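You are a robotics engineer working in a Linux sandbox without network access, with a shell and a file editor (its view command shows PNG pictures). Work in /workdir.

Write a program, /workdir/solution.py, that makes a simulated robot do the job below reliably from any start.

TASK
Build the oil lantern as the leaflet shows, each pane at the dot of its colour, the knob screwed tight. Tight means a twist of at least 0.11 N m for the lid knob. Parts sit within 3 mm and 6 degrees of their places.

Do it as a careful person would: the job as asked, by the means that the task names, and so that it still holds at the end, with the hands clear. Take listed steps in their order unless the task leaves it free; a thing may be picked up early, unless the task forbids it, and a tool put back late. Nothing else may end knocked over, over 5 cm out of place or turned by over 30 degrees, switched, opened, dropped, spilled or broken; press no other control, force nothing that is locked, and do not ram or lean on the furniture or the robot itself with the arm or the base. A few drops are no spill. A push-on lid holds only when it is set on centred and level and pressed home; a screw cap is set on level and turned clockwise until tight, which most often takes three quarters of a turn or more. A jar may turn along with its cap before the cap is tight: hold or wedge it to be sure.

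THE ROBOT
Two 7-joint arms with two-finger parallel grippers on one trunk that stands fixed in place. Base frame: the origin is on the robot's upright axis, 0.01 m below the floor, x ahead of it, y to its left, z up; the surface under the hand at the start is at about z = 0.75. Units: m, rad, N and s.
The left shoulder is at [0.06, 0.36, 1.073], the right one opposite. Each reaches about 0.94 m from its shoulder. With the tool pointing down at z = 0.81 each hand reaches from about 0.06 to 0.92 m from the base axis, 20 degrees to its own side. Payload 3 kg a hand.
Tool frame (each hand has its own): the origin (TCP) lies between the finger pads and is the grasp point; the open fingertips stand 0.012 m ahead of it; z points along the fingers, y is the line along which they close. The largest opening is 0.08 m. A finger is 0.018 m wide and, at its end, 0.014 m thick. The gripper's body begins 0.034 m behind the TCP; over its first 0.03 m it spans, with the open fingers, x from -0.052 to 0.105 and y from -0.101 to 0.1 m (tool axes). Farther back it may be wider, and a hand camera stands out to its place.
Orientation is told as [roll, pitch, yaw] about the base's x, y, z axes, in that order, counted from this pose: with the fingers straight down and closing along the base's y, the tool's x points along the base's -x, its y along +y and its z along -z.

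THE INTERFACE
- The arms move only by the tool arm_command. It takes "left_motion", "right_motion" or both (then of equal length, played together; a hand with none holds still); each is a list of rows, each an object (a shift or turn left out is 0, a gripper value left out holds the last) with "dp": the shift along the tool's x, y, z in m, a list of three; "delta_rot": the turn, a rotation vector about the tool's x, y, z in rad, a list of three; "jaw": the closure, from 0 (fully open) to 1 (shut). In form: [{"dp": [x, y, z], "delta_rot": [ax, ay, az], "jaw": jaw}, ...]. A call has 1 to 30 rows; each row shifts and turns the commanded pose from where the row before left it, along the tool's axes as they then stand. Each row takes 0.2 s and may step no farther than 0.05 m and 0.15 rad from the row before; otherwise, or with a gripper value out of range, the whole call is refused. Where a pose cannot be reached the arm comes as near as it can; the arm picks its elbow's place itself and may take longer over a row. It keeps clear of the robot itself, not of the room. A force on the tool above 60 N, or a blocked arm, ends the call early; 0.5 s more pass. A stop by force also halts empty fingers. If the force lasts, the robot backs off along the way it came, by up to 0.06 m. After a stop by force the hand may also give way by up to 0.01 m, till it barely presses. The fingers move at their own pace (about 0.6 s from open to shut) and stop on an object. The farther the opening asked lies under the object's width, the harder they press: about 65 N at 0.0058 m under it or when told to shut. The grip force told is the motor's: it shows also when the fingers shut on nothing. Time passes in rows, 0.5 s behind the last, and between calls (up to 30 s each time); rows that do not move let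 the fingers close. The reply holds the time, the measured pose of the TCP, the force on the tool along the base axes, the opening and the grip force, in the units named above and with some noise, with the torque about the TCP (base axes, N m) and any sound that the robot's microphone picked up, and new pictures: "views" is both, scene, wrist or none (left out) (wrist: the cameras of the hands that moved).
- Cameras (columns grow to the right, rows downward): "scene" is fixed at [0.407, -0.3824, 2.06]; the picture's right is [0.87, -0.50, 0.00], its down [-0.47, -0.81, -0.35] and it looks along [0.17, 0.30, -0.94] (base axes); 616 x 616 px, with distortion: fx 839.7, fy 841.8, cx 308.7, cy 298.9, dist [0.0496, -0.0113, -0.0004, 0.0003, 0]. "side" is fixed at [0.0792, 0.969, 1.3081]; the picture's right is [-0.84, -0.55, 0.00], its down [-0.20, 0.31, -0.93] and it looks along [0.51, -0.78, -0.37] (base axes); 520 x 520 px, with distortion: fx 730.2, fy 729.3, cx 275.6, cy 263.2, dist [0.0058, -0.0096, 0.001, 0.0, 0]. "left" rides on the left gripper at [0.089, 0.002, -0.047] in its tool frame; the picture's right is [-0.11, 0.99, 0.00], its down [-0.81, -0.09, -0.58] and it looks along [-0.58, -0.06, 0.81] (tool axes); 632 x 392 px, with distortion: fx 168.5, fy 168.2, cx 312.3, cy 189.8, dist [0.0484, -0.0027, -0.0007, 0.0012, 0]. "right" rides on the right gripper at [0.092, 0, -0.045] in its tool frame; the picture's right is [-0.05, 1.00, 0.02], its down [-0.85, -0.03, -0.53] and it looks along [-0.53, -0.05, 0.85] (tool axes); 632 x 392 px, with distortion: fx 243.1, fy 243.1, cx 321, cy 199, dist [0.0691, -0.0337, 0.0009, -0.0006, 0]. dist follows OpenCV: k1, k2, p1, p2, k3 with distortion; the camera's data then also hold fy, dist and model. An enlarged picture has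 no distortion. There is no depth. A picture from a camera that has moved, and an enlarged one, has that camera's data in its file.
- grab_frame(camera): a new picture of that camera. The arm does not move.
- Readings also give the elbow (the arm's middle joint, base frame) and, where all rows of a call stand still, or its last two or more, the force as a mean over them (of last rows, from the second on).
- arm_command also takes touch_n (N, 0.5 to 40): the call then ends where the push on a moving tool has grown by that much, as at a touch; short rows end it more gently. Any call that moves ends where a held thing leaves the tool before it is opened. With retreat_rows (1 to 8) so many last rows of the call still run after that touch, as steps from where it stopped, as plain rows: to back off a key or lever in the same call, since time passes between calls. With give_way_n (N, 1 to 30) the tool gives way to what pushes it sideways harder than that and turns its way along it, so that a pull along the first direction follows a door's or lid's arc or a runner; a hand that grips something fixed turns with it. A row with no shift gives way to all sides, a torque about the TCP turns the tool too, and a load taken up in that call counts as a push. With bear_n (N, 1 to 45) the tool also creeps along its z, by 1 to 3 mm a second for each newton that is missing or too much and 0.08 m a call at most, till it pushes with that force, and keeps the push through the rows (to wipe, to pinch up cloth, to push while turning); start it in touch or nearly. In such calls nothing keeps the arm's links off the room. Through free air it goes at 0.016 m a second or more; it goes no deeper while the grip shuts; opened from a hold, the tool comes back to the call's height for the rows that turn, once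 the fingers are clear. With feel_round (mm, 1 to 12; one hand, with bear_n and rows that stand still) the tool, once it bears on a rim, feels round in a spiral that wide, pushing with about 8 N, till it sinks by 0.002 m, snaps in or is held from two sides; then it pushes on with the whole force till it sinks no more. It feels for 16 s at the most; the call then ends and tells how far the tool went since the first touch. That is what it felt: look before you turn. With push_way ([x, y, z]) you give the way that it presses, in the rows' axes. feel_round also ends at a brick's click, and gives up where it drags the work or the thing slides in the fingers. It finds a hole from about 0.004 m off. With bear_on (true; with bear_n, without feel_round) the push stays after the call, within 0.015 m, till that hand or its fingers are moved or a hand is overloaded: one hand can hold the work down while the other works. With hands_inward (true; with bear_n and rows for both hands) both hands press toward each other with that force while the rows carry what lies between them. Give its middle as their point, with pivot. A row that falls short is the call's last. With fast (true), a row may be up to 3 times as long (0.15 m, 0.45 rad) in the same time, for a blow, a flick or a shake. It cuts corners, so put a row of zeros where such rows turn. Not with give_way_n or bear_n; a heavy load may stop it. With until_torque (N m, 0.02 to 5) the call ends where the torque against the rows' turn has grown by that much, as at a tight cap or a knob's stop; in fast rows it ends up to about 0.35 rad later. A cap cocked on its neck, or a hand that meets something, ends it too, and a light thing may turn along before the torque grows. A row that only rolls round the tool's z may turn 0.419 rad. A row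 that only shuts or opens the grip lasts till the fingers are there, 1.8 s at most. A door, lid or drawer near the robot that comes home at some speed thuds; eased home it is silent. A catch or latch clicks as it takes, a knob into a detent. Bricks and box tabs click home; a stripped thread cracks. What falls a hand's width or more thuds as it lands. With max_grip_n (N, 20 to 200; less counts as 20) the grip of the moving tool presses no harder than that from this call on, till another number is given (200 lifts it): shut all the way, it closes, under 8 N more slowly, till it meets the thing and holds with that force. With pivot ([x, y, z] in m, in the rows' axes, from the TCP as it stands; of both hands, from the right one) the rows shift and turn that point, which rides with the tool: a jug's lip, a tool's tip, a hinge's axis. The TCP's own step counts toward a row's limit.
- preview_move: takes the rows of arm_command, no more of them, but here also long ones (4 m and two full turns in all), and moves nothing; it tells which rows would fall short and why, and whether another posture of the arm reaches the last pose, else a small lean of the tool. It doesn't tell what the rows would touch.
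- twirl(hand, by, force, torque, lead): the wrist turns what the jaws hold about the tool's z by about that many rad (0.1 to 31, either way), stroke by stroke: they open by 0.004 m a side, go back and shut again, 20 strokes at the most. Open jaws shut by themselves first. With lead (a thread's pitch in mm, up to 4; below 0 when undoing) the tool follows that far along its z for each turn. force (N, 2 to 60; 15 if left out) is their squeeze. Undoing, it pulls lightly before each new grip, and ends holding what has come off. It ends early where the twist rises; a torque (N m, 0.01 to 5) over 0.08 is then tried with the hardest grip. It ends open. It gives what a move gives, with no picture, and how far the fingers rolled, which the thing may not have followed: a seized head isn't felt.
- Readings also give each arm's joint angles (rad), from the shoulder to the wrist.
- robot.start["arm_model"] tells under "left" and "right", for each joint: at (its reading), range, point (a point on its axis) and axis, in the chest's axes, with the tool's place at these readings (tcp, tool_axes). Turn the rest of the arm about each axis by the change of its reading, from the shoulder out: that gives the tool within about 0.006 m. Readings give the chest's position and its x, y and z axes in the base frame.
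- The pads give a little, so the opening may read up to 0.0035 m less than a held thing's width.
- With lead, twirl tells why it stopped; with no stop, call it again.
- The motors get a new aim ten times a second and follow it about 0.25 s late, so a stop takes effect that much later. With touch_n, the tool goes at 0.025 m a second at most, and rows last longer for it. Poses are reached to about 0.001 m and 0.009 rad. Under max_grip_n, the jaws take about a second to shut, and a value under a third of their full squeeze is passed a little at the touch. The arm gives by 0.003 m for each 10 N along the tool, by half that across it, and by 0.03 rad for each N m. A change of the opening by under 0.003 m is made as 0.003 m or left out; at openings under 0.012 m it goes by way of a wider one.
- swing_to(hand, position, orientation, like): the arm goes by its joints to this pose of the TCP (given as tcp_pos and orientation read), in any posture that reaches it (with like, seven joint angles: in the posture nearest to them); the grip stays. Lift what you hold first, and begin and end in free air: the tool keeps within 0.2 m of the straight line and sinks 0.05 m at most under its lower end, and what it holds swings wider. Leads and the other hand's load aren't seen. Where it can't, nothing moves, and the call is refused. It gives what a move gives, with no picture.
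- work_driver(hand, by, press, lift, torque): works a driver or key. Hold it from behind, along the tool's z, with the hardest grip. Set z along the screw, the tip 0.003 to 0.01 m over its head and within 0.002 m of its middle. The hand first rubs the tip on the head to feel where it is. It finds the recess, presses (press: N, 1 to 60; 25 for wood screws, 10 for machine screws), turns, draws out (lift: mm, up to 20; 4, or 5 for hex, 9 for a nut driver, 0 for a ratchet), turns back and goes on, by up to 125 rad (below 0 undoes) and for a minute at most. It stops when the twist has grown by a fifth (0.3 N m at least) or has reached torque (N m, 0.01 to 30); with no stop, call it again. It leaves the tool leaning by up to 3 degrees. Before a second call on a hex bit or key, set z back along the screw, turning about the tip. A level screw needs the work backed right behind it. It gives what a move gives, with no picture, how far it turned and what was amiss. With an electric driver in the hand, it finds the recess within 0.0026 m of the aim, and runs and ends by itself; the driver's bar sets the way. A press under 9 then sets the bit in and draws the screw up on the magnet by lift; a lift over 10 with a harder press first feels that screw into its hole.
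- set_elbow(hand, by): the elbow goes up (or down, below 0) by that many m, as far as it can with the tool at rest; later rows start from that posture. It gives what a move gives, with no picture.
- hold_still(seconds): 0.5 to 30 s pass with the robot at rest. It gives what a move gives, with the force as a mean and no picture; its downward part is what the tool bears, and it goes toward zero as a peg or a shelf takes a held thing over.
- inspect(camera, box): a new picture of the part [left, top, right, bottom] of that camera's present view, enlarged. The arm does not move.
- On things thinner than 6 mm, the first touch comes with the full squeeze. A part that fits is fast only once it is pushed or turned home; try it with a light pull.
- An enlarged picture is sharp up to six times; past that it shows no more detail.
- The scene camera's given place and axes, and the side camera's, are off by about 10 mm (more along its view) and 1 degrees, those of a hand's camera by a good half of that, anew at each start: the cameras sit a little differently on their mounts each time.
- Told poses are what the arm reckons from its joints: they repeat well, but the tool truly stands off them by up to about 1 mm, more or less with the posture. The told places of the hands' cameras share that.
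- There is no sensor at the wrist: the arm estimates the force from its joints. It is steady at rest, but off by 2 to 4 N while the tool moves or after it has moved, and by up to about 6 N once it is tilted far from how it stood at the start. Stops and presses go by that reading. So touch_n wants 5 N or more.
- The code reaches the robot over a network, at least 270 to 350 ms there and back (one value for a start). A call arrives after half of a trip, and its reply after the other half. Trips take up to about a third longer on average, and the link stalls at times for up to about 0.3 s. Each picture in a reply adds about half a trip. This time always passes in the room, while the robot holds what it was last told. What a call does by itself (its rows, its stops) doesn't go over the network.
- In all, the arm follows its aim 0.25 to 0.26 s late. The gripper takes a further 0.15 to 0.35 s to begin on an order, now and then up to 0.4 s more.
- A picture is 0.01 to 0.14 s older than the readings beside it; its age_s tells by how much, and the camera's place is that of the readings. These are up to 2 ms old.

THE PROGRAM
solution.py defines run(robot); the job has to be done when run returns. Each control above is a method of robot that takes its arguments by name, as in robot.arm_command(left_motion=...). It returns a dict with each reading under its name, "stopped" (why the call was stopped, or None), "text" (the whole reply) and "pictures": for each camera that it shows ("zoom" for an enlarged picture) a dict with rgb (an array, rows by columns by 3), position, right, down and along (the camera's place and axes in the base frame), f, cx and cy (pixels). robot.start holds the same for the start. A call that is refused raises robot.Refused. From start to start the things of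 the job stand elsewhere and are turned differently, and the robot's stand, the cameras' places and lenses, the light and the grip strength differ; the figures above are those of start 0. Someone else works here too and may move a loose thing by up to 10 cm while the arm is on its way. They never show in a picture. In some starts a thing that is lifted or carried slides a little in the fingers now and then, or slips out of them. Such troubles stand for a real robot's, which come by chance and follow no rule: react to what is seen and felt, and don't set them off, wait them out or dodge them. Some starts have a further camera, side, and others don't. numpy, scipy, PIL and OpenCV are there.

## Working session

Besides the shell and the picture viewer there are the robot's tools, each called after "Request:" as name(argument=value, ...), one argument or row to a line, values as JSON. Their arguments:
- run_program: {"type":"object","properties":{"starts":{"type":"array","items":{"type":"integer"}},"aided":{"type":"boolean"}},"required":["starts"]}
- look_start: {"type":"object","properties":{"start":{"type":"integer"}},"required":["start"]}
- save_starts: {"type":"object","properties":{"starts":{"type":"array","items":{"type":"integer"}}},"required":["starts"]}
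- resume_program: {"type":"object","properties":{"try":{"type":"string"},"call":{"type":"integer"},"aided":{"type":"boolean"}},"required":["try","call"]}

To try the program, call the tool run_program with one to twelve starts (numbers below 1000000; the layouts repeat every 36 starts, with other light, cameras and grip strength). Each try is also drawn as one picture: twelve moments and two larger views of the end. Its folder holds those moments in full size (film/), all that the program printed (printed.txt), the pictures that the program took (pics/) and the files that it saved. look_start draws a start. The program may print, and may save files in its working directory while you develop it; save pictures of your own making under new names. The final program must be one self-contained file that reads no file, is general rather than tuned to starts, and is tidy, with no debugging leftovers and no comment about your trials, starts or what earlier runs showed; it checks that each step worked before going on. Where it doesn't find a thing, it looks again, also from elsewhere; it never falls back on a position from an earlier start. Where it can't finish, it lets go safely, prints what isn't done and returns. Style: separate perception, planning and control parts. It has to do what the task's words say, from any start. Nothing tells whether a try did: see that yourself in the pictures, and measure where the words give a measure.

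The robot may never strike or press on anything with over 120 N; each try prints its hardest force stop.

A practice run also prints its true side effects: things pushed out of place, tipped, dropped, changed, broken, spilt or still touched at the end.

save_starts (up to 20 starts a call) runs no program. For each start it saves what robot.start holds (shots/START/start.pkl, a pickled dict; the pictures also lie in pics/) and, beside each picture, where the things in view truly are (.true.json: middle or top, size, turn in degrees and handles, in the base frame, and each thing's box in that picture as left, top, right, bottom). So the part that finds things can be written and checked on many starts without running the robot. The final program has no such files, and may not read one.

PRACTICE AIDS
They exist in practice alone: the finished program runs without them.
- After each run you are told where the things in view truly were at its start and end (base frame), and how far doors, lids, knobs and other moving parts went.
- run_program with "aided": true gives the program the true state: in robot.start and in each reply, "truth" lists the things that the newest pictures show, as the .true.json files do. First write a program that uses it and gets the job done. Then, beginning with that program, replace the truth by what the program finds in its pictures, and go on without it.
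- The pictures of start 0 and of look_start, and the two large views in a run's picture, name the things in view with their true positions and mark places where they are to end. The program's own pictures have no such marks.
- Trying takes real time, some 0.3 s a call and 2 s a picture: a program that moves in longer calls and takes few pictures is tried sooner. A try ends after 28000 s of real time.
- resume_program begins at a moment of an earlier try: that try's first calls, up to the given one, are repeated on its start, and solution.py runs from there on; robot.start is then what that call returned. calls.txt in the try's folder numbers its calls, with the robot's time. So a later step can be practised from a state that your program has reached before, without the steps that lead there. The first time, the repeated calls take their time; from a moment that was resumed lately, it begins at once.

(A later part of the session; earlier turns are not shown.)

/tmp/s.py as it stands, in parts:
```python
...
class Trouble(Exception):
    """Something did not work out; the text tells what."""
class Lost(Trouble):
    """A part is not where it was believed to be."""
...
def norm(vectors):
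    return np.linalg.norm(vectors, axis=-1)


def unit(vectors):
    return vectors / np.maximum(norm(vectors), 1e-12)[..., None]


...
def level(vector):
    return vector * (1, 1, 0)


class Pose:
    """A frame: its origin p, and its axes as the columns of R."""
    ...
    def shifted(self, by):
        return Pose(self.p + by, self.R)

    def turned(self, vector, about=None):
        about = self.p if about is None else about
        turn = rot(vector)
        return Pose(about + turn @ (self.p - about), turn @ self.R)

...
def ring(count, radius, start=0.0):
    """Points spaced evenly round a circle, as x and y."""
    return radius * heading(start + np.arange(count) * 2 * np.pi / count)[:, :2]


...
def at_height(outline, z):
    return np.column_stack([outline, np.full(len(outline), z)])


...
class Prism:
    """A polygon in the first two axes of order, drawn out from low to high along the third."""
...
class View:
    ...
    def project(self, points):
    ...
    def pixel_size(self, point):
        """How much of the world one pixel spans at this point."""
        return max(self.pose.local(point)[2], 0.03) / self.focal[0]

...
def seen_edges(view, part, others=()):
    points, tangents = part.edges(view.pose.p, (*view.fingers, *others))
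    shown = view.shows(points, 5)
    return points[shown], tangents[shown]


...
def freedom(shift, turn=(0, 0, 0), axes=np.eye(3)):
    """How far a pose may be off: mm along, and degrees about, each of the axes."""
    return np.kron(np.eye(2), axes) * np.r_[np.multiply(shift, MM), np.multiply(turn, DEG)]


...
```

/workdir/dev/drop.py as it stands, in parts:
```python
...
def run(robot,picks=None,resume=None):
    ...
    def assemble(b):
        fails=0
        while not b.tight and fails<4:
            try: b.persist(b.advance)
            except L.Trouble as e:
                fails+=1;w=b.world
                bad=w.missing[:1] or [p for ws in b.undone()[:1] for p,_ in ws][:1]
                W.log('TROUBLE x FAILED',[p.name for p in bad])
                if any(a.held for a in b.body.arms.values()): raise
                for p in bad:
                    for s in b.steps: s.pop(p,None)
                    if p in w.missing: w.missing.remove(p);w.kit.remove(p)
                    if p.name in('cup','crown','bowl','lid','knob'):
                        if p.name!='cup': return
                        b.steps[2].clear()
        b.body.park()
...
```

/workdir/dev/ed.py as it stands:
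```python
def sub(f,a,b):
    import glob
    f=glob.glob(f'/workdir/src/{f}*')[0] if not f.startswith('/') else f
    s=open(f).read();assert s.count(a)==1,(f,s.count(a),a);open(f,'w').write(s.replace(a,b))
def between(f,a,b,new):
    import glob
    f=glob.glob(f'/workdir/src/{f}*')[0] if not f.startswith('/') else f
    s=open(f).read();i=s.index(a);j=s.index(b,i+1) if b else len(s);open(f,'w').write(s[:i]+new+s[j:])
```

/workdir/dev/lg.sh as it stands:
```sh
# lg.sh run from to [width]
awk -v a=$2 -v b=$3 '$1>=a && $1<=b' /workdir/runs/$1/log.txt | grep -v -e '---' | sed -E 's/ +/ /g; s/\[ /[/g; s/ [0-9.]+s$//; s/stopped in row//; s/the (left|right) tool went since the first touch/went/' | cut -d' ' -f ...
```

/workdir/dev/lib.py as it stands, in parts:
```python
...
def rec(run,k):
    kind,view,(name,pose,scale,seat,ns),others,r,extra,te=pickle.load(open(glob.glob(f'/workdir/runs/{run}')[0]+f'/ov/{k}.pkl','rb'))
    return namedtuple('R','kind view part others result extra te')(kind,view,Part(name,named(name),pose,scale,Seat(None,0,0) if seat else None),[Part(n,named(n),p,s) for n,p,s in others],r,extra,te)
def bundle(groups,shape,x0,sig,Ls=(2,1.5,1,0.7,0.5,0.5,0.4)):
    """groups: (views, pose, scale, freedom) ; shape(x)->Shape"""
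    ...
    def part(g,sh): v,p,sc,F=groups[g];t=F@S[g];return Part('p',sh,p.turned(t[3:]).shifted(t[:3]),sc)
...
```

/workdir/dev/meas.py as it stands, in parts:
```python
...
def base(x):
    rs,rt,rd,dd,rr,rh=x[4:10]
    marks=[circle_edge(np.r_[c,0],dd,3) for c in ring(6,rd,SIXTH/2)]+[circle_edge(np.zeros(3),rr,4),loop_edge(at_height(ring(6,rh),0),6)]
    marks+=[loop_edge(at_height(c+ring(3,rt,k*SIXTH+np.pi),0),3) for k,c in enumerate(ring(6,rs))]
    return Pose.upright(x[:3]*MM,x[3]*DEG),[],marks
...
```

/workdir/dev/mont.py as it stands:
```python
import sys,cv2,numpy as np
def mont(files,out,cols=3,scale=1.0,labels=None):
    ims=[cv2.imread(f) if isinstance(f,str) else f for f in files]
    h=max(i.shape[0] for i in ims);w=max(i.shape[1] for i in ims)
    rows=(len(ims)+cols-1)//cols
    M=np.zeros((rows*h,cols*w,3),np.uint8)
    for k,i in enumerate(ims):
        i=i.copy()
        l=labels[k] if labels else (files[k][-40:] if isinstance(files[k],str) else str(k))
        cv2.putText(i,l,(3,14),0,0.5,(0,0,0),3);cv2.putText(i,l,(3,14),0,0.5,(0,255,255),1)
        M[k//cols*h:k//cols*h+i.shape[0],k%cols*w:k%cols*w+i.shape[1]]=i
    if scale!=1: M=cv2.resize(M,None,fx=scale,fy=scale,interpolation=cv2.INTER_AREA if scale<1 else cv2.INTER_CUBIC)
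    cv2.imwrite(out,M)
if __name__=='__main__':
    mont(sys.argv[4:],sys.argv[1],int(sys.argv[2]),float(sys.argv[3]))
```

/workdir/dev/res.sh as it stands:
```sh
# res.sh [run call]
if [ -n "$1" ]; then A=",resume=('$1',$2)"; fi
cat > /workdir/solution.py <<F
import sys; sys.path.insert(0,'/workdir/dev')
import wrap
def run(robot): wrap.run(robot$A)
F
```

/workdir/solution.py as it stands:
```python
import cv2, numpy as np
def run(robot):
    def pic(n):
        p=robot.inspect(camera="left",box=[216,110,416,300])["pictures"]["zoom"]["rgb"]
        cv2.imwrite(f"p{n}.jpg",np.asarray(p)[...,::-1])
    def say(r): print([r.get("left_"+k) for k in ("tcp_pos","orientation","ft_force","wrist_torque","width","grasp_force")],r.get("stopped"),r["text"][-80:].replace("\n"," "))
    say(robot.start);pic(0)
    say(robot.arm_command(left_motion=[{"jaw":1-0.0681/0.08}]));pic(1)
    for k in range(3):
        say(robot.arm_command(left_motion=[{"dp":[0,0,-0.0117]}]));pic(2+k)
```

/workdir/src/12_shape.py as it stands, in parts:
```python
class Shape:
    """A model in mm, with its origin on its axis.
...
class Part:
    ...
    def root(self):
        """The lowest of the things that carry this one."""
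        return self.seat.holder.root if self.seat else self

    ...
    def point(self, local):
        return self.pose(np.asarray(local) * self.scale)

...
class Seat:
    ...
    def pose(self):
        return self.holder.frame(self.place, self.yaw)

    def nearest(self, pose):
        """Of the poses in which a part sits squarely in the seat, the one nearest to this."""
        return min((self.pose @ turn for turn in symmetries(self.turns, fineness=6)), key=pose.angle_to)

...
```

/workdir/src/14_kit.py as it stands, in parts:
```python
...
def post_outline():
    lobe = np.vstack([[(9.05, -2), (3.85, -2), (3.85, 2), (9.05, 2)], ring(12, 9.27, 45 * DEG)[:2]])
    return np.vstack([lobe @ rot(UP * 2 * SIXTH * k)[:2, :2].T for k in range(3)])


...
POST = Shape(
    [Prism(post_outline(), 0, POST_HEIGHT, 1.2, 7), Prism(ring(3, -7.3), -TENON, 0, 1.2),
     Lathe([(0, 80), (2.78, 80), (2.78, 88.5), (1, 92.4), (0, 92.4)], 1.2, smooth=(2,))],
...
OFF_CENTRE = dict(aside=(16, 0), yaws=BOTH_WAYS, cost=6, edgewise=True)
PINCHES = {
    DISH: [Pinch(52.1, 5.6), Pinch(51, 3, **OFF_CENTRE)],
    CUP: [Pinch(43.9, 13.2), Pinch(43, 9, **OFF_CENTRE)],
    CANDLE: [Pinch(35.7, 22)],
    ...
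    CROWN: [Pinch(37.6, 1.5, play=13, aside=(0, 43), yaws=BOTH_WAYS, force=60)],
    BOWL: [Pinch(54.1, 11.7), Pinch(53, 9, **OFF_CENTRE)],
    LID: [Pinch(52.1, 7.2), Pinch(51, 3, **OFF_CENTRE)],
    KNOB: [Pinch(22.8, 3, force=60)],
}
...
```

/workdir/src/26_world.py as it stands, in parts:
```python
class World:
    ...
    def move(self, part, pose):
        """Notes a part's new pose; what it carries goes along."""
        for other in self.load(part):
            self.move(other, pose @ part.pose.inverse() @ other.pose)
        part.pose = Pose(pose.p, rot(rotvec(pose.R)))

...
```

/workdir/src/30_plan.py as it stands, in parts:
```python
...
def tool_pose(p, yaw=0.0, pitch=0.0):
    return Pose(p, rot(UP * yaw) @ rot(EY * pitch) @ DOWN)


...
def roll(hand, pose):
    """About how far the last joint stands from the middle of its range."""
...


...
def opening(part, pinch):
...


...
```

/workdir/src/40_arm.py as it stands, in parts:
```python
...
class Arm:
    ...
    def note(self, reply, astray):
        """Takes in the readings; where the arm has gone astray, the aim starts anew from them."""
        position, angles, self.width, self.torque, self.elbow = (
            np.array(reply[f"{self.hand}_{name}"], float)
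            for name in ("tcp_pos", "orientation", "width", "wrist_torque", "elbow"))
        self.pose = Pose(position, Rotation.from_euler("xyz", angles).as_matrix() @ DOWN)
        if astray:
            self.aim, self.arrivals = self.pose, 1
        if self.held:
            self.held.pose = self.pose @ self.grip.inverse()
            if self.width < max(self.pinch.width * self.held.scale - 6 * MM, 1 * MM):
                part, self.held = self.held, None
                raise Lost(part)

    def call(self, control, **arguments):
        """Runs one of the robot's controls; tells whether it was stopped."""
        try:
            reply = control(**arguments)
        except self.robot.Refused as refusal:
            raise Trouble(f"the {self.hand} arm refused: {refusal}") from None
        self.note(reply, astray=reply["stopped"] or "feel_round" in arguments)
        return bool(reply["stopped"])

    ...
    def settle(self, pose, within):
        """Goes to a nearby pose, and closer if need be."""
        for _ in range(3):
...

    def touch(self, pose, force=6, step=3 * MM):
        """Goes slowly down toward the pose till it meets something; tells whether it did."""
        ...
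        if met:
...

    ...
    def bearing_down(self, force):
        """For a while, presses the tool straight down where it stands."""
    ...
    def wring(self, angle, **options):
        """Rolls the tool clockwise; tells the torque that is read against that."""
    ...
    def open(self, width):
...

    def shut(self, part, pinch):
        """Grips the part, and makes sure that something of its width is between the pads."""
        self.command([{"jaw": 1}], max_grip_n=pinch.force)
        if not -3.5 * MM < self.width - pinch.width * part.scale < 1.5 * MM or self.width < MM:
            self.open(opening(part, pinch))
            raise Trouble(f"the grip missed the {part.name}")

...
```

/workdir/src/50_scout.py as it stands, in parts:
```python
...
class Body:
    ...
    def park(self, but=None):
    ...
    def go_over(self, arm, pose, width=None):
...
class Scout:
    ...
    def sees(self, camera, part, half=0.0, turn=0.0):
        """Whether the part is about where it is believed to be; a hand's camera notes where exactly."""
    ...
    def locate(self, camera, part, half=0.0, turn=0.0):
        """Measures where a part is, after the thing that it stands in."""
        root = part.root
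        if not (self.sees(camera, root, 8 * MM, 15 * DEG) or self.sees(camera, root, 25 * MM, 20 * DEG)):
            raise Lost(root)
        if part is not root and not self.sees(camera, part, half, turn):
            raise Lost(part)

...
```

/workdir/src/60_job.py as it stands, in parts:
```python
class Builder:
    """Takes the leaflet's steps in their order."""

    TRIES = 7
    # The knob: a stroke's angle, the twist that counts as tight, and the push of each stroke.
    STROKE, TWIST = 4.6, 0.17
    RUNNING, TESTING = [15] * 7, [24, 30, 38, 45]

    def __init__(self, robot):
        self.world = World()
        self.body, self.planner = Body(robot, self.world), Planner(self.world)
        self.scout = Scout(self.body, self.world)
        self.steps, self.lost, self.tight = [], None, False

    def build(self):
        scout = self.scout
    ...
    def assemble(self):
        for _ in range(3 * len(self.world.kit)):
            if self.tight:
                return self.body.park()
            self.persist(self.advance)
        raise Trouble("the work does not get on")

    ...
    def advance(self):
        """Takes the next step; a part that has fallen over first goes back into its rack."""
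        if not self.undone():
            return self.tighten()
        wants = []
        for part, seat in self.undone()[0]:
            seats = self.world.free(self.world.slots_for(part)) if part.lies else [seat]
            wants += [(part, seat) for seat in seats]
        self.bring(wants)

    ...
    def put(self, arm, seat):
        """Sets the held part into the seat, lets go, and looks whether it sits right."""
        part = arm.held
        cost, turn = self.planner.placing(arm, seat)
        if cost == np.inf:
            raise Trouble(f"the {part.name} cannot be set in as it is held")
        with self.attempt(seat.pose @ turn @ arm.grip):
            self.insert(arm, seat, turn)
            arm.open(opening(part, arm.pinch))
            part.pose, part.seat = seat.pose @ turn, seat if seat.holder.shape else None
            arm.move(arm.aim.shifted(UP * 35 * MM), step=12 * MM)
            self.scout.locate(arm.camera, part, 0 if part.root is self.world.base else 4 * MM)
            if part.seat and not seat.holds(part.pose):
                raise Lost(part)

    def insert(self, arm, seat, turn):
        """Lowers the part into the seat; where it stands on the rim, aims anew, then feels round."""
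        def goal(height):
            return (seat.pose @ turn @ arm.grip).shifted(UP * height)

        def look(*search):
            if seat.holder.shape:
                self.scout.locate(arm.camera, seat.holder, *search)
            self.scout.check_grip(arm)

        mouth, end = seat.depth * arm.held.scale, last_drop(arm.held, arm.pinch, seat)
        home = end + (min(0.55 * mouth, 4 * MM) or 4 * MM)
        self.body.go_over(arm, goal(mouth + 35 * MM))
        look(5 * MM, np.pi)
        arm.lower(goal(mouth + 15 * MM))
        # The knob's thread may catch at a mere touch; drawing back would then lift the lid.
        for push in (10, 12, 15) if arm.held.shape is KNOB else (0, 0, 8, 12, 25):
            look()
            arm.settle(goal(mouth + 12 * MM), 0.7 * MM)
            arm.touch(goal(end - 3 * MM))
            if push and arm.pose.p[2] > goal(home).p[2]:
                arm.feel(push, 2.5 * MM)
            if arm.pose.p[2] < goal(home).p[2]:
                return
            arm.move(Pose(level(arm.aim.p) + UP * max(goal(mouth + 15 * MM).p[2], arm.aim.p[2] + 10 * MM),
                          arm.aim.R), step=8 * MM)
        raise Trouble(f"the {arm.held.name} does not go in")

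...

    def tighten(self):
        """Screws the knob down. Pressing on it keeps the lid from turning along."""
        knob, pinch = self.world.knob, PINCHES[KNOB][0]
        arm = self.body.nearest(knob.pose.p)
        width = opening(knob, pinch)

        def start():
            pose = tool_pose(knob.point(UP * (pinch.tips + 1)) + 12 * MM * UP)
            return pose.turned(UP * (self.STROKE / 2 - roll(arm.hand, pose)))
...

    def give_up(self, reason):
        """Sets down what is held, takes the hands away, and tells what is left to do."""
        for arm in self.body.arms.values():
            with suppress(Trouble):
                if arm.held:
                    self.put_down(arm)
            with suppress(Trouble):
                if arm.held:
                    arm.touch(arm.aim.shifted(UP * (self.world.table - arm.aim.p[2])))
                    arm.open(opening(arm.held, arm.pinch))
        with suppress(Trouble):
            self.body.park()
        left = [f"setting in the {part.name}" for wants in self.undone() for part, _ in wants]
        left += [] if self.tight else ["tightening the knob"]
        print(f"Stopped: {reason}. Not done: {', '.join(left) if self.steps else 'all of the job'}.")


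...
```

View /workdir/view/a.png

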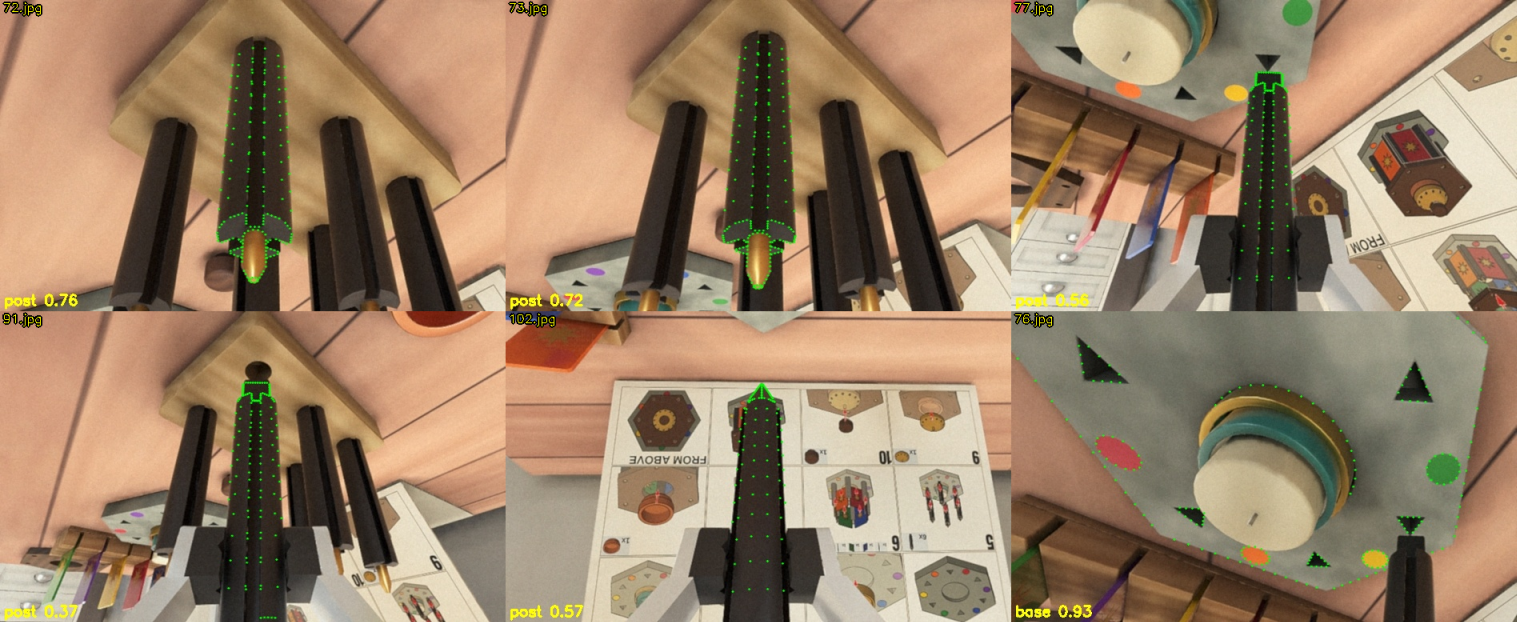

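```bash
cd /workdir && cat > dev/t13.py <<'E'
from lib import *
import re
V=lambda s:np.array([float(x) for x in re.findall(r'-?\d+\.?\d*',s)])
rows=[];first=[0,0]
for d in sorted(glob.glob('/workdir/runs/02[89]*')+glob.glob('/workdir/runs/03*')):
    try: T=open(d+'/log.txt').read().split('\n');J={int(l.split()[0]):l for l in open(d+'/joints.txt')}
    except: continue
    sc=[float(l.split(']')[1].split()[0]) for l in T if ' BASE ' in l]
    if not sc: continue
    ev=[];on=False
    for l in T:
        if 'shut post' in l: ev=[];on=True
        elif on and ('touched' in l or ('reached' in l and ev and ev[-1]=='s')):
            n=int(l.split()[0]);o=V(J[n].split('[')[2])[:3];R=Rotation.from_euler('xyz',o).as_matrix()@DOWN
            sight=R@np.array([-.09,0,.045+.08]);u=unit(level(sight));e=V(l.split('[')[1]);ev.append(('t',e@u,e@np.cross(UP,u),12.5*sc[0]+3-e[2],norm(level(sight))/-sight[2]))
        elif on and 'went since' in l:
            w=V(l.split('touch: [')[1].split(']')[0])*1e3;ev.append(('f',(e+w)@u,(e+w)@np.cross(UP,u),-w[2],0))
        elif on and 'settle' in l: ev.append('s')
        elif on and ('PLACED' in l or 'TROUBLE' in l):
            on=False;ev=[x for x in ev if x!='s'];first[len(ev)>1]+=1
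            if len(ev)>1: print(d[14:],f'k{ev[0][4]:.1f}',' | '.join(f'{k}{a:+.1f},{b:+.1f} {"IN" if c>8 else round(c,1)}' for k,a,b,c,_ in ev))
            elif ev: rows.append(ev[0][1:4])
print(first,np.mean(rows,0),np.std(rows,0))
E
cd dev && python3 t13.py
```

```text
028_start5 k0.9 t+0.0,-0.3 2.1 | t+0.1,-0.4 IN
028_start5 k0.7 t-0.0,-0.2 2.3 | t+0.4,-0.2 IN
029_start0 k0.7 t-0.5,+0.1 0.8 | t+0.2,+0.3 IN
029_start10 k0.5 t+0.2,+0.2 2.2 | t+0.2,+0.4 2.3 | t-0.7,-0.1 2.3 | f+0.9,+1.6 IN
029_start11 k0.9 t-0.0,-0.4 1.6 | t+0.1,-0.2 IN
029_start12 k0.9 t+0.9,-0.1 2.1 | t+0.4,+0.0 1.9 | t+0.3,+0.1 IN
029_start12 k0.7 t+0.8,-0.3 5.0 | t+0.4,-0.2 3.0 | t+0.8,-0.4 IN
029_start12 k0.7 t-0.2,-0.2 0.1 | t+0.6,-0.1 IN
029_start7 k0.7 t+0.3,+0.0 0.6 | t+0.8,+0.2 IN
029_start7 k0.7 t-0.5,+0.2 0.6 | t+0.9,+0.7 IN
029_start8 k0.7 t-0.4,-0.5 0.9 | t+0.1,-0.0 IN
029_start9 k0.5 t-0.2,+0.3 1.3 | t-0.2,+0.0 1.3 | t+0.5,-0.2 2.1 | f+2.5,-0.2 -0.0
030_start1 k0.7 t+0.4,-1.0 -16.4 | t+0.1,-0.7 -16.9 | t-0.4,-1.2 -17.3 | f-0.0,-0.9 -0.0 | t-0.5,-1.0 -17.1 | f-1.8,-0.0 -0.0 | t+0.2,-1.5 -17.2 | f+1.1,-1.1 -0.0
030_start1 k0.7 t+0.2,+0.4 -17.8 | t+1.0,-1.0 -17.6 | t+0.8,-0.5 -17.8 | f+0.7,-0.9 0.2 | t+0.1,-0.7 -18.0 | f-1.5,-1.3 0.2 | t+0.6,-0.1 -17.8 | f-0.8,-0.5 0.2
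030_start1 k0.7 t+1.4,+0.8 -18.2 | t+0.9,+0.6 -17.4 | t+0.3,+0.6 -17.5 | f+0.4,-0.3 0.3 | t+0.0,+0.0 -17.3 | f-0.6,-0.8 0.4 | t+0.9,+0.5 -16.8 | f-0.3,-1.7 1.0
030_start14 k1.0 t-0.4,-1.1 2.6 | t-0.9,-0.7 2.7 | t-0.3,-0.4 2.6 | f+1.5,+1.9 IN
030_start14 k0.7 t+0.4,-0.6 1.6 | t+0.5,+0.2 IN
030_start15 k0.7 t+0.3,-0.2 2.5 | t+0.4,+0.5 IN
030_start15 k0.7 t+0.2,-0.4 1.7 | t+0.6,+0.2 2.2 | t+0.4,-0.0 IN
030_start16 k0.7 t+1.3,-0.5 1.8 | t+1.1,-0.3 IN
030_start16 k1.0 t+0.8,+0.4 1.3 | t+0.3,+0.1 IN
030_start17 k0.7 t+0.8,+0.1 2.4 | t+0.3,+0.3 IN
030_start17 k0.7 t+0.7,+0.2 2.2 | t+0.5,+0.3 2.8 | t+0.2,+0.4 IN
030_start18 k0.7 t-1.0,-0.5 -0.2 | t+0.3,-0.2 IN
030_start18 k0.7 t-1.2,-0.2 1.6 | t-0.4,+0.2 1.6 | t-0.9,+0.4 1.7 | f-0.3,+2.0 0.2 | t+0.0,+0.0 2.3 | f+1.9,-0.5 -0.0 | t-0.2,+0.3 2.1 | f+0.7,+2.0 0.1
030_start19 k1.3 t+0.1,-0.2 1.8 | t+0.0,+0.0 1.4 | t+0.0,+0.0 1.6 | f+0.5,+1.2 0.7 | t-0.1,+0.2 2.6 | f+0.4,-1.6 0.7 | t+0.2,+0.2 3.0 | f+0.5,+1.5 0.6
030_start19 k1.2 t-0.4,+0.0 4.4 | t+0.2,+0.1 IN
030_start19 k1.2 t+1.0,-0.5 2.2 | t+1.0,-0.1 IN
030_start19 k0.7 t+1.1,-0.2 -11.7 | t+0.0,+0.1 2.6 | t+0.2,-0.2 1.8 | f+1.3,+0.2 IN
030_start3 k0.8 t+0.4,-0.0 1.9 | t+0.5,-0.1 2.2 | t+0.1,-0.1 0.4 | f-0.2,-0.1 IN
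030_start3 k1.0 t+0.4,+0.1 1.2 | t-0.1,+0.3 -0.3 | t+0.0,+0.0 IN
030_start3 k0.7 t-0.4,-0.4 -0.2 | t+0.3,-0.1 -0.1 | t+0.5,+0.9 IN
031_start14 k0.7 t+0.4,-0.1 0.6 | t+0.6,+0.1 IN
031_start14 k0.7 t-0.5,-0.3 -0.2 | t+0.8,-0.1 1.8 | t+0.2,-0.6 1.5 | f+1.0,+0.2 IN
031_start14 k0.9 t+0.2,+0.3 0.9 | t-0.0,+0.1 0.4 | t+0.3,-0.5 2.8 | f+0.9,+0.8 1.0
031_start14 k0.7 t+0.7,-0.1 1.3 | t+0.3,+0.2 1.5 | t+0.7,-0.1 IN
031_start15 k0.7 t-0.2,+0.2 2.3 | t-0.3,+0.4 2.1 | t+0.5,+0.5 2.2 | f+2.3,+0.9 IN
031_start15 k0.7 t-0.0,+0.1 1.3 | t+0.3,+0.6 IN
031_start15 k0.7 t+0.6,+0.2 2.5 | t+0.7,+0.1 2.8 | t+0.2,+0.1 2.6 | f+1.3,-0.8 0.4
031_start15 k0.9 t-0.2,-0.2 1.5 | t+1.0,-0.0 3.1 | t+0.6,-0.5 2.2 | f+0.4,+0.6 IN
031_start17 k0.7 t+1.1,-0.0 2.7 | t+0.9,-0.3 2.7 | t+0.8,+0.3 IN
031_start17 k0.7 t-0.2,+0.1 2.0 | t+0.3,+0.1 2.3 | t+0.5,+0.4 2.4 | f+0.6,+0.2 IN
031_start17 k0.7 t+0.6,+0.3 2.6 | t+0.5,-0.0 IN
031_start18 k0.7 t-0.2,-0.2 1.1 | t-0.1,-0.3 1.3 | t+0.0,-0.3 IN
031_start19 k1.3 t+0.0,+0.0 1.6 | t+0.3,-0.3 1.4 | t-0.1,-0.4 1.3 | f+0.6,-1.9 0.7 | t+0.3,+0.2 2.2 | f+1.4,-1.3 0.6 | t+0.0,+0.0 3.1 | f+0.6,+1.6 0.7
031_start19 k1.2 t+0.5,-0.3 2.0 | t+1.1,-0.2 2.4 | t+0.9,+0.2 2.1 | f+1.8,+0.5 IN
031_start19 k0.7 t+0.9,-0.0 2.5 | t+0.7,+0.3 IN
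031_start19 k0.7 t+0.7,-0.1 1.8 | t+0.7,+0.6 2.5 | t+0.6,-0.2 IN
[102, 48] [ 0.563  0.07  13.668] [0.386 0.265 0.755]
```

```bash
cd /workdir/dev && cat > t14.py <<'E'
from lib import *
ims=[]
for run,k in (('031_start19',77),('031_start19',104),('031_start19',119),('031_start19',128)):
    r=rec(run,k);p=r.part.at(r.result[1]);v=r.view;c=v.project(p.point((0,0,-5)));h=16*MM/v.pixel_size(p.pose.p);K=160/h
    A=np.array([[K,0,160-K*c[0]],[0,K,160-K*c[1]]]);im=cv2.warpAffine(v.rgb[...,::-1],A,(320,320),flags=cv2.INTER_CUBIC);im=(255*(im/255.)**0.55).astype('uint8');ims.append(im.copy())
    for u in v.project(seen_edges(v,p)[0])@A[:,:2].T+A[:,2]: cv2.circle(im,tuple(int(a) for a in u),1,(0,255,0),-1)
    ims.append(im)
cv2.imwrite('/workdir/view/a.png',np.vstack([np.hstack(ims[::2]),np.hstack(ims[1::2])]))
E
python3 t14.py; grep -a "ROUND post" ../runs/030_*/log.txt | cut -c1-170
```

```text
../runs/030_start1/log.txt:385   680 ROUND post False False [ 0.598 -0.012  0.877] 0 [0.21, 0.11, 0.11, 0.01, 0.11, 0.23, 0.2, 0.21, 0.2, 0.16, 0.14, 0.12, 0.18, 0.24, 0.
../runs/030_start1/log.txt:605  1019 ROUND post True False [0.514 0.05  0.743] 91 [0.37, 0.29, 0.04, 0.09, 0.04, 0.42, 0.31, 0.29, 0.33, 0.32, 0.33, 0.28, 0.27, 0.15, 0.1
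../runs/030_start1/log.txt:647  1111 ROUND post False False [0.53  0.139 0.888] 1 [0.14, 0.23, 0.29, 0.17, 0.31, 0.2, 0.31, 0.32, 0.28, 0.31, 0.29, 0.3, 0.31, 0.27, 0.28,
../runs/030_start14/log.txt:240   489 ROUND post True False [ 0.844 -0.195  0.749] 91 [0.35, 0.21, 0.26, 0.3, 0.1, 0.35, 0.32, 0.33, 0.35, 0.48, 0.48, 0.36, 0.37, 0.19, 0
../runs/030_start14/log.txt:320   655 ROUND post False False [ 0.702 -0.054  0.892] 0 [0.05, 0.12, 0.21, 0.18, 0.24, 0.23, 0.18, 0.22, 0.27, 0.23, 0.26, 0.23, 0.22, 0.17,
../runs/030_start14/log.txt:339   700 ROUND post True False [ 0.77  -0.103  0.748] 90 [0.38, 0.01, 0.26, 0.17, 0.19, 0.36, 0.4, 0.48, 0.39, 0.3, 0.28, 0.35, 0.29, 0.19, 0
../runs/030_start15/log.txt:232   479 ROUND post True False [0.687 0.158 0.766] 91 [0.36, 0.06, 0.14, 0.04, 0.17, 0.41, 0.29, 0.39, 0.36, 0.4, 0.34, 0.34, 0.31, 0.45, 0.3
../runs/030_start15/log.txt:301   638 ROUND post True False [0.687 0.158 0.767] 91 [0.0, 0.18, 0.33, 0.0, 0.14, 0.35, 0.49, 0.41, 0.35, 0.27, 0.29, 0.3, 0.38, 0.49, 0.15,
../runs/030_start16/log.txt:219   453 ROUND post True False [0.688 0.017 0.757] 91 [0.24, 0.11, 0.22, 0.0, 0.22, 0.25, 0.26, 0.51, 0.29, 0.22, 0.22, 0.23, 0.21, 0.16, 0.1
../runs/030_start16/log.txt:297   622 ROUND post True False [ 0.642 -0.021  0.773] 89 [0.29, 0.21, 0.0, 0.35, 0.04, 0.35, 0.29, 0.36, 0.34, 0.35, 0.36, 0.4, 0.27, 0.38, 0
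../runs/030_start17/log.txt:235   483 ROUND post False False [0.689 0.21  0.887] 0 [0.24, 0.11, 0.25, 0.09, 0.11, 0.26, 0.26, 0.24, 0.24, 0.27, 0.28, 0.26, 0.26, 0.15, 0.
../runs/030_start17/log.txt:262   534 ROUND post False False [0.676 0.198 0.752] 90 [0.3, 0.23, 0.14, 0.13, 0.14, 0.3, 0.26, 0.28, 0.29, 0.29, 0.33, 0.32, 0.32, 0.12, 0.2
../runs/030_start17/log.txt:346   702 ROUND post False False [0.689 0.168 0.895] 0 [0.29, 0.28, 0.27, 0.19, 0.27, 0.29, 0.26, 0.36, 0.29, 0.24, 0.26, 0.24, 0.22, 0.12, 0.
../runs/030_start18/log.txt:284   612 ROUND post False False [0.665 0.021 0.873] 0 [0.07, 0.11, 0.17, 0.06, 0.09, 0.14, 0.17, 0.14, 0.12, 0.14, 0.15, 0.15, 0.11, 0.16, 0.
../runs/030_start18/log.txt:302   668 ROUND post True False [0.523 0.07  0.739] 90 [0.41, 0.36, 0.22, 0.18, 0.27, 0.41, 0.31, 0.33, 0.3, 0.35, 0.29, 0.3, 0.28, 0.2, 0.23,
../runs/030_start18/log.txt:378   824 ROUND post False False [0.672 0.073 0.883] 1 [0.15, 0.16, 0.17, 0.21, 0.17, 0.23, 0.31, 0.24, 0.21, 0.2, 0.21, 0.38, 0.4, 0.14, 0.16
../runs/030_start19/log.txt:258   580 ROUND post False False [0.777 0.105 0.913] 7 [0.08, 0.14, 0.19, 0.1, 0.11, 0.19, 0.15, 0.17, 0.17, 0.14, 0.11, 0.11, 0.13, 0.13, 0.1
../runs/030_start19/log.txt:505   965 ROUND post False False [0.704 0.105 0.891] 0 [0.32, 0.09, 0.27, 0.09, 0.18, 0.35, 0.31, 0.3, 0.28, 0.25, 0.27, 0.27, 0.27, 0.22, 0.2
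../runs/030_start3/log.txt:372   638 ROUND post False False [0.679 0.089 0.879] 0 [0.09, 0.09, 0.09, 0.08, 0.08, 0.09, 0.08, 0.09, 0.1, 0.08, 0.08, 0.07, 0.09, 0.07, 0.08
../runs/030_start3/log.txt:671  1072 ROUND post False False [0.687 0.147 0.878] 0 [0.1, 0.08, 0.14, 0.07, 0.12, 0.09, 0.12, 0.14, 0.15, 0.15, 0.12, 0.12, 0.12, 0.11, 0.08
```

View /workdir/view/a.png

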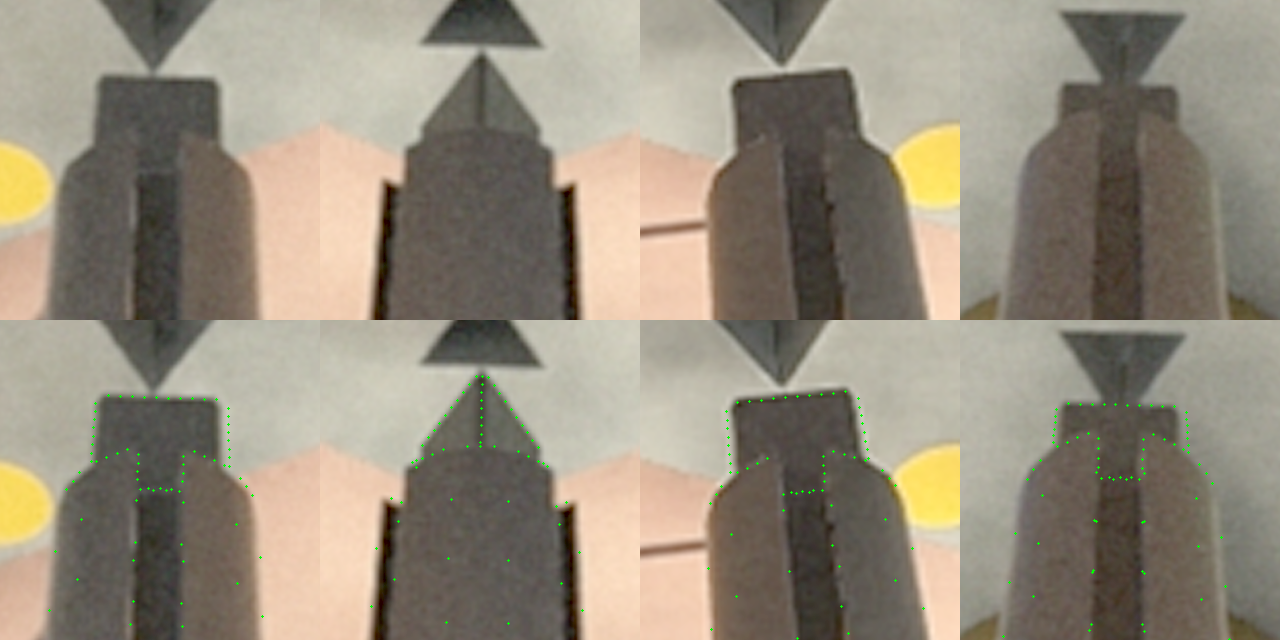

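```bash
cd /workdir/dev && cat > t15.py <<'E'
from lib import *
import lib,re
def shape(x):
    tr,tl,br,gf,gw=x;a=np.sqrt(br*br-gw*gw)
    lobe=np.vstack([[(a,-gw),(gf,-gw),(gf,gw),(a,gw)],ring(12,br,45*DEG)[:2]]);o=np.vstack([lobe@rot(UP*2*SIXTH*k)[:2,:2].T for k in range(3)])
    s=Shape.__new__(Shape);s.solids=[Prism(o,0,80,1.37,7),Prism(ring(3,-tr),-tl,0,1)];s.marks=[];s.low=np.array([-10,-10,-14.]);s.high=np.array([10,10,80.]);s.radius=10
    t=s.solids[1];f,top=at_height(t.outline,-tl),at_height(t.outline,0);sh=(np.arange(10)+1.)/11
    E=lambda a,b:np.hstack([a+sh[:,None]*(b-a),np.tile(unit(b-a),(10,1))])
    t.lines=np.vstack([E(a,b) for a,b in zip(f,np.roll(f,1,0))]+[E(a,b) for a,b in zip(f,top)])
    return s
for runs in (['031_start19','031_start14'],['031_start15','031_start17'],['029_start12','029_start7'],['029_start8','029_start9']):
    G=[]
    for run in runs:
        on=False
        for l in open(f'/workdir/runs/{run}/log.txt'):
            if 'shut post' in l: on=True
            elif on and 'held post' in l:
                on=False;r=rec(run,int(l.split('#')[1].split()[0]));G.append(([r.view],r.part.pose,r.part.scale,freedom((.5,.5,.15),(.4,.4,1.5))))
    ims=bundle(G,shape,[6.8,12.3,9.2,3.85,2],[.5,1,.3,.5,.3],Ls=(2,1.5,1,.7,.5,.5))
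E
python3 t15.py | cut -c1-420
```

```text
[ 6.67 12.98  9.12  4.    1.89] med 0.136 support [0.79, 0.6, 0.54, 0.69, 0.5, 0.69, 0.73, 0.56, 0.52, 0.67, 0.65, 0.66, 0.67] [[0.1, 0.6, -0.0], [0.1, -0.3, 0.0], [-0.1, -0.1, -0.0], [0.1, 0.4, -0.0], [0.1, 0.1, 0.0], [0.2, -0.0, 0.0], [-0.3, 0.0, -0.0], [-0.0, 0.3, 0.0], [0.5, 1.0, 0.0], [0.4, 1.0, 0.1], [0.2, -0.2, 0.1], [1.2, 0.1, 0.1], [0.3, -0.2, 0.1]]
[ 6.8  13.52  9.14  3.65  1.86] med 0.101 support [0.63, 0.67, 0.53, 0.56, 0.73, 0.75, 0.56, 0.62, 0.71, 0.55, 0.6, 0.72] [[-0.1, 0.0, 0.0], [-0.4, -0.3, 0.0], [-0.2, -0.4, 0.0], [-0.2, -0.1, -0.0], [-0.2, 0.2, -0.0], [0.0, 0.1, 0.0], [0.1, -0.3, 0.1], [0.1, 0.0, 0.0], [-0.0, -0.1, 0.0], [-0.1, 0.1, -0.0], [-0.1, 0.3, -0.0], [0.1, 0.5, 0.0]]
[ 6.58 13.73  9.08  3.98  1.84] med 0.14 support [0.65, 0.61, 0.53, 0.56, 0.6, 0.61, 0.55, 0.59, 0.59, 0.58, 0.6, 0.57] [[0.1, -0.1, 0.0], [-0.2, 0.1, 0.0], [0.3, 0.0, 0.1], [-0.2, -0.3, 0.1], [-0.1, 0.9, 0.1], [0.2, -0.2, 0.1], [0.0, 0.0, -0.0], [-0.5, 0.1, -0.0], [-0.1, -0.3, -0.0], [0.3, 0.4, 0.0], [-0.3, 0.2, -0.0], [0.6, 0.0, 0.0]]
[ 6.73 13.04  9.15  3.59  1.93] med 0.121 support [0.6, 0.63, 0.58, 0.49, 0.63, 0.6, 0.64, 0.56, 0.61, 0.57, 0.62, 0.67] [[0.1, -0.3, 0.0], [-0.1, -0.1, 0.0], [1.1, -0.6, 0.1], [0.2, 0.1, 0.0], [0.4, -0.7, 0.1], [0.6, -0.0, 0.2], [0.3, 0.3, 0.1], [-0.2, 0.1, 0.0], [-0.2, -0.2, -0.0], [-0.2, 0.6, 0.0], [-0.1, 0.0, 0.0], [0.2, -0.2, 0.1]]
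```

```bash
cd /workdir/dev && python3 - <<'E'
from ed import *
sub('14','[[(9.05, -2), (3.85, -2), (3.85, 2), (9.05, 2)], ring(12, 9.27, 45 * DEG)[:2]]','[[(8.95, -1.9), (3.8, -1.9), (3.8, 1.9), (8.95, 1.9)], ring(12, 9.15, 45 * DEG)[:2]]')
sub('14','Prism(ring(3, -7.3), -TENON','Prism(ring(3, -6.7), -TENON')
sub('14','Pinch(52.1, 5.6)','Pinch(52.1, 6.4)')
sub('14','Pinch(43.9, 13.2)','Pinch(43.9, 14)')
sub('14','Pinch(54.1, 11.7)','Pinch(54.1, 13)')
sub('14','Pinch(52.1, 7.2)','Pinch(52.1, 7.6)')
sub('40','''        if astray:
            self.aim, self.arrivals = self.pose, 1
''','''        if astray:
            self.aim_anew()
''')
sub('40','''        """Takes in the readings; where the arm has gone astray, the aim starts anew from them."""
''','''        """Takes in the readings, and notices when the held part is gone."""
''')
sub('40','''    def call(self, control''','''    def aim_anew(self):
        self.aim, self.arrivals = self.pose, 1

    def call(self, control''')
sub('40','''    def shut(self, part, pinch):''','''    def let_go(self, width, shift=0.0):
        """Takes the push off what is gripped and shifts it, then opens the jaws and rises."""
        self.settle(Pose(self.pose.p + shift + 0.3 * MM * UP, self.aim.R), 0.5 * MM)
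        self.open(width)
        self.move(self.aim.shifted(35 * MM * UP), step=9 * MM)

    def shut(self, part, pinch):''')
sub('60','''    RUNNING, TESTING = [15] * 7, [24, 30, 38, 45]
''','''    RUNNING, TESTING = [15] * 7, [30, 37, 45]
    # Tries at a seat: the aim's shift along the tool's x and y (mm), and the push to feel round with.
    PECKING = [(0, 0, 0), (-0.9, 0, 0), (0.6, 0, 0), (-1.7, 0, 8), (-0.5, 0.9, 0), (-0.5, -0.9, 12),
               (-0.5, 0, 25)]
    # The knob's thread may catch at a mere touch; drawing back would then lift the lid.
    FEELING = [(0, 0, 10), (0, 0, 12), (0, 0, 15)]
''')
sub('60','self.steps, self.lost, self.tight = [], None, False','self.steps, self.lost, self.tight, self.finished = [], None, False, False')
sub('60','''            if self.tight:
                return self.body.park()''','''            if self.finished:
                return self.body.park()''')
sub('60','''            return self.tighten()
''','''            return self.true_up() if self.tight else self.tighten()
''')
sub('60','''            arm.open(opening(part, arm.pinch))
            part.pose, part.seat = seat.pose @ turn, seat if seat.holder.shape else None
            arm.move(arm.aim.shifted(UP * 35 * MM), step=12 * MM)
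            self.scout.locate(arm.camera, part, 0 if part.root is self.world.base else 4 * MM)
''','''            # Round parts go toward the lantern's axis, so that their play does not add up.
            stacked = part.shape.round and part.shape is not KNOB
            inward = level((seat.pose.p + seat.holder.root.pose.p) / 2 - part.pose.p)
            arm.let_go(opening(part, arm.pinch), inward * stacked)
            part.pose, part.seat = seat.pose @ turn, seat if seat.holder.shape else None
            self.scout.locate(arm.camera, part, 0 if part.root is self.world.base else 4 * MM)
''')
sub('60','''        # The knob's thread may catch at a mere touch; drawing back would then lift the lid.
        for push in (10, 12, 15) if arm.held.shape is KNOB else (0, 0, 8, 12, 25):
            look()
            arm.settle(goal(mouth + 12 * MM), 0.7 * MM)
            arm.touch(goal(end - 3 * MM))
''','''        for x, y, push in self.FEELING if arm.held.shape is KNOB else self.PECKING:
            look()
            aside = level(arm.aim.R @ (x, y, 0)) * MM
            arm.settle(goal(mouth + 12 * MM).shifted(aside), 0.7 * MM)
            arm.touch(goal(end - 3 * MM).shifted(aside))
''')
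between('60','    def tighten(self):','    def give_up(','''    def at_knob(self, arm, start):
        """The tool pose that grips the seated knob, with the last joint at the start angle."""
        pose = tool_pose(self.world.knob.point(UP * (KNOB_PINCH.tips + 1)) + 12 * MM * UP)
        return pose.turned(UP * (start - roll(arm.hand, pose)))

    def over_knob(self, start):
        """Brings the nearer hand over the knob and measures where that is; gives the arm."""
        knob = self.world.knob
        arm = self.body.nearest(knob.pose.p)
        self.body.go_over(arm, self.at_knob(arm, start), opening(knob, KNOB_PINCH))
        self.scout.locate(arm.camera, self.world.lid, 5 * MM, np.pi)
        self.scout.locate(arm.camera, knob, 2 * MM)
        return arm

    def grip_knob(self, arm, start):
        arm.settle(self.at_knob(arm, start), 0.6 * MM)
        arm.shut(self.world.knob, KNOB_PINCH)

    def tighten(self):
        """Screws the knob down till the twist is enough. Pressing keeps the lid from turning along."""
        def twist(**options):
            return np.mean([arm.wring(0.06, **options) for _ in range(20)])

        world, half = self.world, self.STROKE / 2
        arm = self.over_knob(half)
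        for press in self.RUNNING + self.TESTING:
            testing = press in self.TESTING
            self.grip_knob(arm, half)
            with arm.bearing_down(press):
                arm.wring(half if testing else self.STROKE, bear_n=press)
                loaded = testing and twist(bear_n=press)
            arm.open(opening(world.knob, KNOB_PINCH))
            if testing:
                arm.wring(roll(arm.hand, arm.aim))
                self.tight = loaded - twist() > self.TWIST
            arm.wring(roll(arm.hand, arm.aim) - half)
            arm.aim_anew()
            if self.tight:
                return
            self.scout.sees(arm.camera, world.lid, 4 * MM, np.pi)
            self.scout.sees(arm.camera, world.knob, 2 * MM)
        raise Trouble("the knob does not get tight")

    def true_up(self):
        """Looks whether the top still sits right, and brings it back onto the axis by the knob."""
        world, arm = self.world, self.over_knob(0)
        inward = level(world.base.pose.p - world.knob.pose.p)
        if world.lid.pose.lean > 4 * DEG:
            raise Lost(world.lid)
        self.finished = norm(inward) < 1.8 * MM
        if not self.finished:
            self.grip_knob(arm, 0)
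            arm.let_go(opening(world.knob, KNOB_PINCH), inward)

''')
sub('14','''PINCHES = {
    DISH''','''KNOB_PINCH = Pinch(22.8, 3, force=60)
PINCHES = {
    DISH''')
sub('14','KNOB: [Pinch(22.8, 3, force=60)],','KNOB: [KNOB_PINCH],')
sub('50','''        if part is not root and not self.sees(camera, part, half, turn):
''','''        if part is not root and not any(self.sees(camera, part, half + more, turn) for more in (0, 4 * MM)):
''')
E
python3 -c "import lib"; sh lg.sh 031_start18 118 140 150;  sh lg.sh 031_start18 496 520 150
```

```text
118 264 ! right [0.452, -0.1175, 0.7465] [0.1, 1.0, 0.1] 0.0221  6 (right hand): touch
118 264 touched [0.2 -0.3 1.6] [-0.1 0.1 0.1]
121 266 #53 see knob 0.56 d[-0.5 -0.8 -0.1] r[0. 0. -0.]
121 266 PLACED knob [-0.5 -0.8 -0.1] table
121 266 PLAN dish right cost 2.2 w52.1 tilt 8 roll -2.0 at [0.778 -0.4 0.73 ] -> base
123 274 #54 see dish 0.81 d[0.4 -1.1 -0.5] r[0. 0. 0.] true[0.2 0.2 -0.7]
124 279 reached [0.2 -0.9 1. ] [0.1 0.1 -0. ]
125 279 #55 see dish 0.80 d[0.2 -0.3 -0.9] r[0. 0. -0.] true[0.4 -0.1 -1.7]
126 281 settle [-0.1 -0.5 1.2] [0.1 0.1 -0. ]
127 283 reached [0.6 -1.1 0.5] [0.1 0.1 -0. ]
128 285 shut dish 51.5
129 286 ! right [0.7787, -0.4006, 0.7587] [0.9, 0.4, -2.0] 0.035  2 (right hand): the held thing left the tool; the commanded pose is now the measured
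129 286 TROUBLE advance the dish is not where it was
135 302 #56 side dish 0.78 d[1. 1.7 -2.5] r[-0.6 -0.7 -0. ] true[0.9 -0.1 -2.7]
135 302 #57 side dish 0.78 d[1. 1.7 -2.5] r[-0.6 -0.7 -0. ] true[0.9 -0.1 -2.7]
135 302 #58 side dish 0.78 d[1. 1.7 -2.5] r[-0.6 -0.7 -0. ] true[0.9 -0.1 -2.7]
135 302 ROUND dish True False [0.764 -0.405 0.728] 1 [0.78, 0.34, 0.3, 0.07, 0.38]
135 302 PLAN dish right cost 3.9 w52.1 tilt 8 roll -2.6 at [0.764 -0.405 0.728] -> base
137 306 #59 see dish 0.85 d[-0.4 -1. 0.1] r[0. 0. 0.] true[0.5 -1.2 -2.6]
138 313 reached [-0.3 0.9 -0.2] [0.1 0. 0. ]
139 313 #60 see dish 0.84 d[-0.2 -0.5 0.2] r[0. 0. -0.] true[0.3 -1.7 -2.4]
496 927 reached [0.1 -0. 0.3] [0.1 0.1 0.2]
497 929 shut blue pane 2.0
500 934 #207 see base 0.86 d[-0.2 0.6 0. ] r[0. -0. 0.]
501 934 #208 held blue pane 0.66 d[0. 0.4 -0.1] r[0.4 -0.1 0. ] true[0.6 0.7 -1.4]
502 937 reached [0.1 -0.2 -0.7] [0.2 0.1 0.2]
503 937 #209 see base 0.87 d[0.1 -0.3 -0. ] r[0. -0. -0.1]
504 937 #210 held blue pane 0.68 d[-0. 0.2 -0. ] r[0.2 -0. -0.1] true[-0.1 0.1 -1.7]
505 940 settle [0.2 0.1 -0.9] [-0.1 -0.1 0.1]
507 949 ! right [0.6933, -0.0031, 0.8234] [-1.0, -0.7, 1.0] 0.002  7 (right hand): touch
507 949 touched [0.1 -1.1 2.4] [-0.1 -0.2 0.1]
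510 952 #211 see base 0.90 d[-0.4 -0.3 -0.1] r[0. 0. 0.]
511 952 #212 see blue pane 0.17 d[0.1 0.1 0. ] r[0. -0. -0.8] true[2.7 5.8 -35.7]
511 952 TROUBLE put the blue pane is not where it was
517 967 #213 side blue pane 0.76 d[0.2 0.1 -0.7] r[0.7 -0.1 0. ] true[-0.1 1.3 -1.4]
517 967 #214 side blue pane 0.76 d[0.2 0.1 -0.7] r[0.7 -0.1 0. ] true[-0.1 1.3 -1.4]
517 967 #215 side blue pane 0.76 d[0.2 0.1 -0.7] r[0.7 -0.1 0. ] true[-0.1 1.3 -1.4]
517 967 ROUND blue pane True True [0.693 -0.002 0.745] 1 [0.76]
517 967 PLAN crown right cost 1.3 w37.6 tilt 0 roll -1.4 at [0.493 -0.361 0.731] -> base
519 972 #216 see crown 0.79 d[-0.2 -0.6 -0.5] r[0. 0. -0.1] true[1.5 1.1 -0. ]
520 978 reached [0.6 -0.1 -1.3] [0.1 0.1 0.2]
```

```bash
cd /workdir && grep -a -B3 -A8 "left the tool" runs/02*/log.txt | grep -a -e shut -e "left the tool" -e ROUND -e reached | sed -E 's/ +/ /g' | cut -c1-170 | head -30; sed -i "s/not b.tight and/not b.finished and/" dev/drop.py; sh dev/res.sh
```

```text
runs/022_start11/log.txt-272 504 reached [ 0.6 -0.7 0.7] [0.1 0.1 0.1]
runs/022_start11/log.txt-273 505 shut post 18.0
runs/022_start11/log.txt:276 509 ! left [0.7544, 0.3201, 0.9746] [-0.2, -0.5, -0.5] 0.0 stopped in row 4 (left hand): the held thing left the tool; the commanded pose is 
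runs/029_start11/log.txt-128 292 reached [-0.9 -0.1 -0.1] [ 0.1 -0. 0.2]
runs/029_start11/log.txt-129 294 shut dish 51.7
runs/029_start11/log.txt:131 299 ! right [0.7898, -0.2496, 0.8971] [0.5, 1.0, -2.1] 0.0 heard: thud stopped in row 13 (right hand): the held thing left the tool; the comm
runs/029_start11/log.txt-138 316 ROUND dish True False [ 0.788 -0.26 0.739] 1 [0.75, 0.26, 0.18, 0.31, 0.35] 1s
runs/029_start11/log.txt-144 330 reached [-0.4 0.2 0.5] [0. 0.2 0.1]
runs/029_start11/log.txt-145 332 shut dish 51.0
runs/029_start11/log.txt:147 335 ! right [0.788, -0.2596, 0.8722] [0.1, 1.0, -2.2] 0.0 stopped in row 4 (right hand): the held thing left the tool; the commanded pose is 
runs/029_start11/log.txt-153 353 ROUND dish True False [ 0.784 -0.26 0.74 ] 1 [0.77, 0.23, 0.22, 0.44, 0.08] 1s
```

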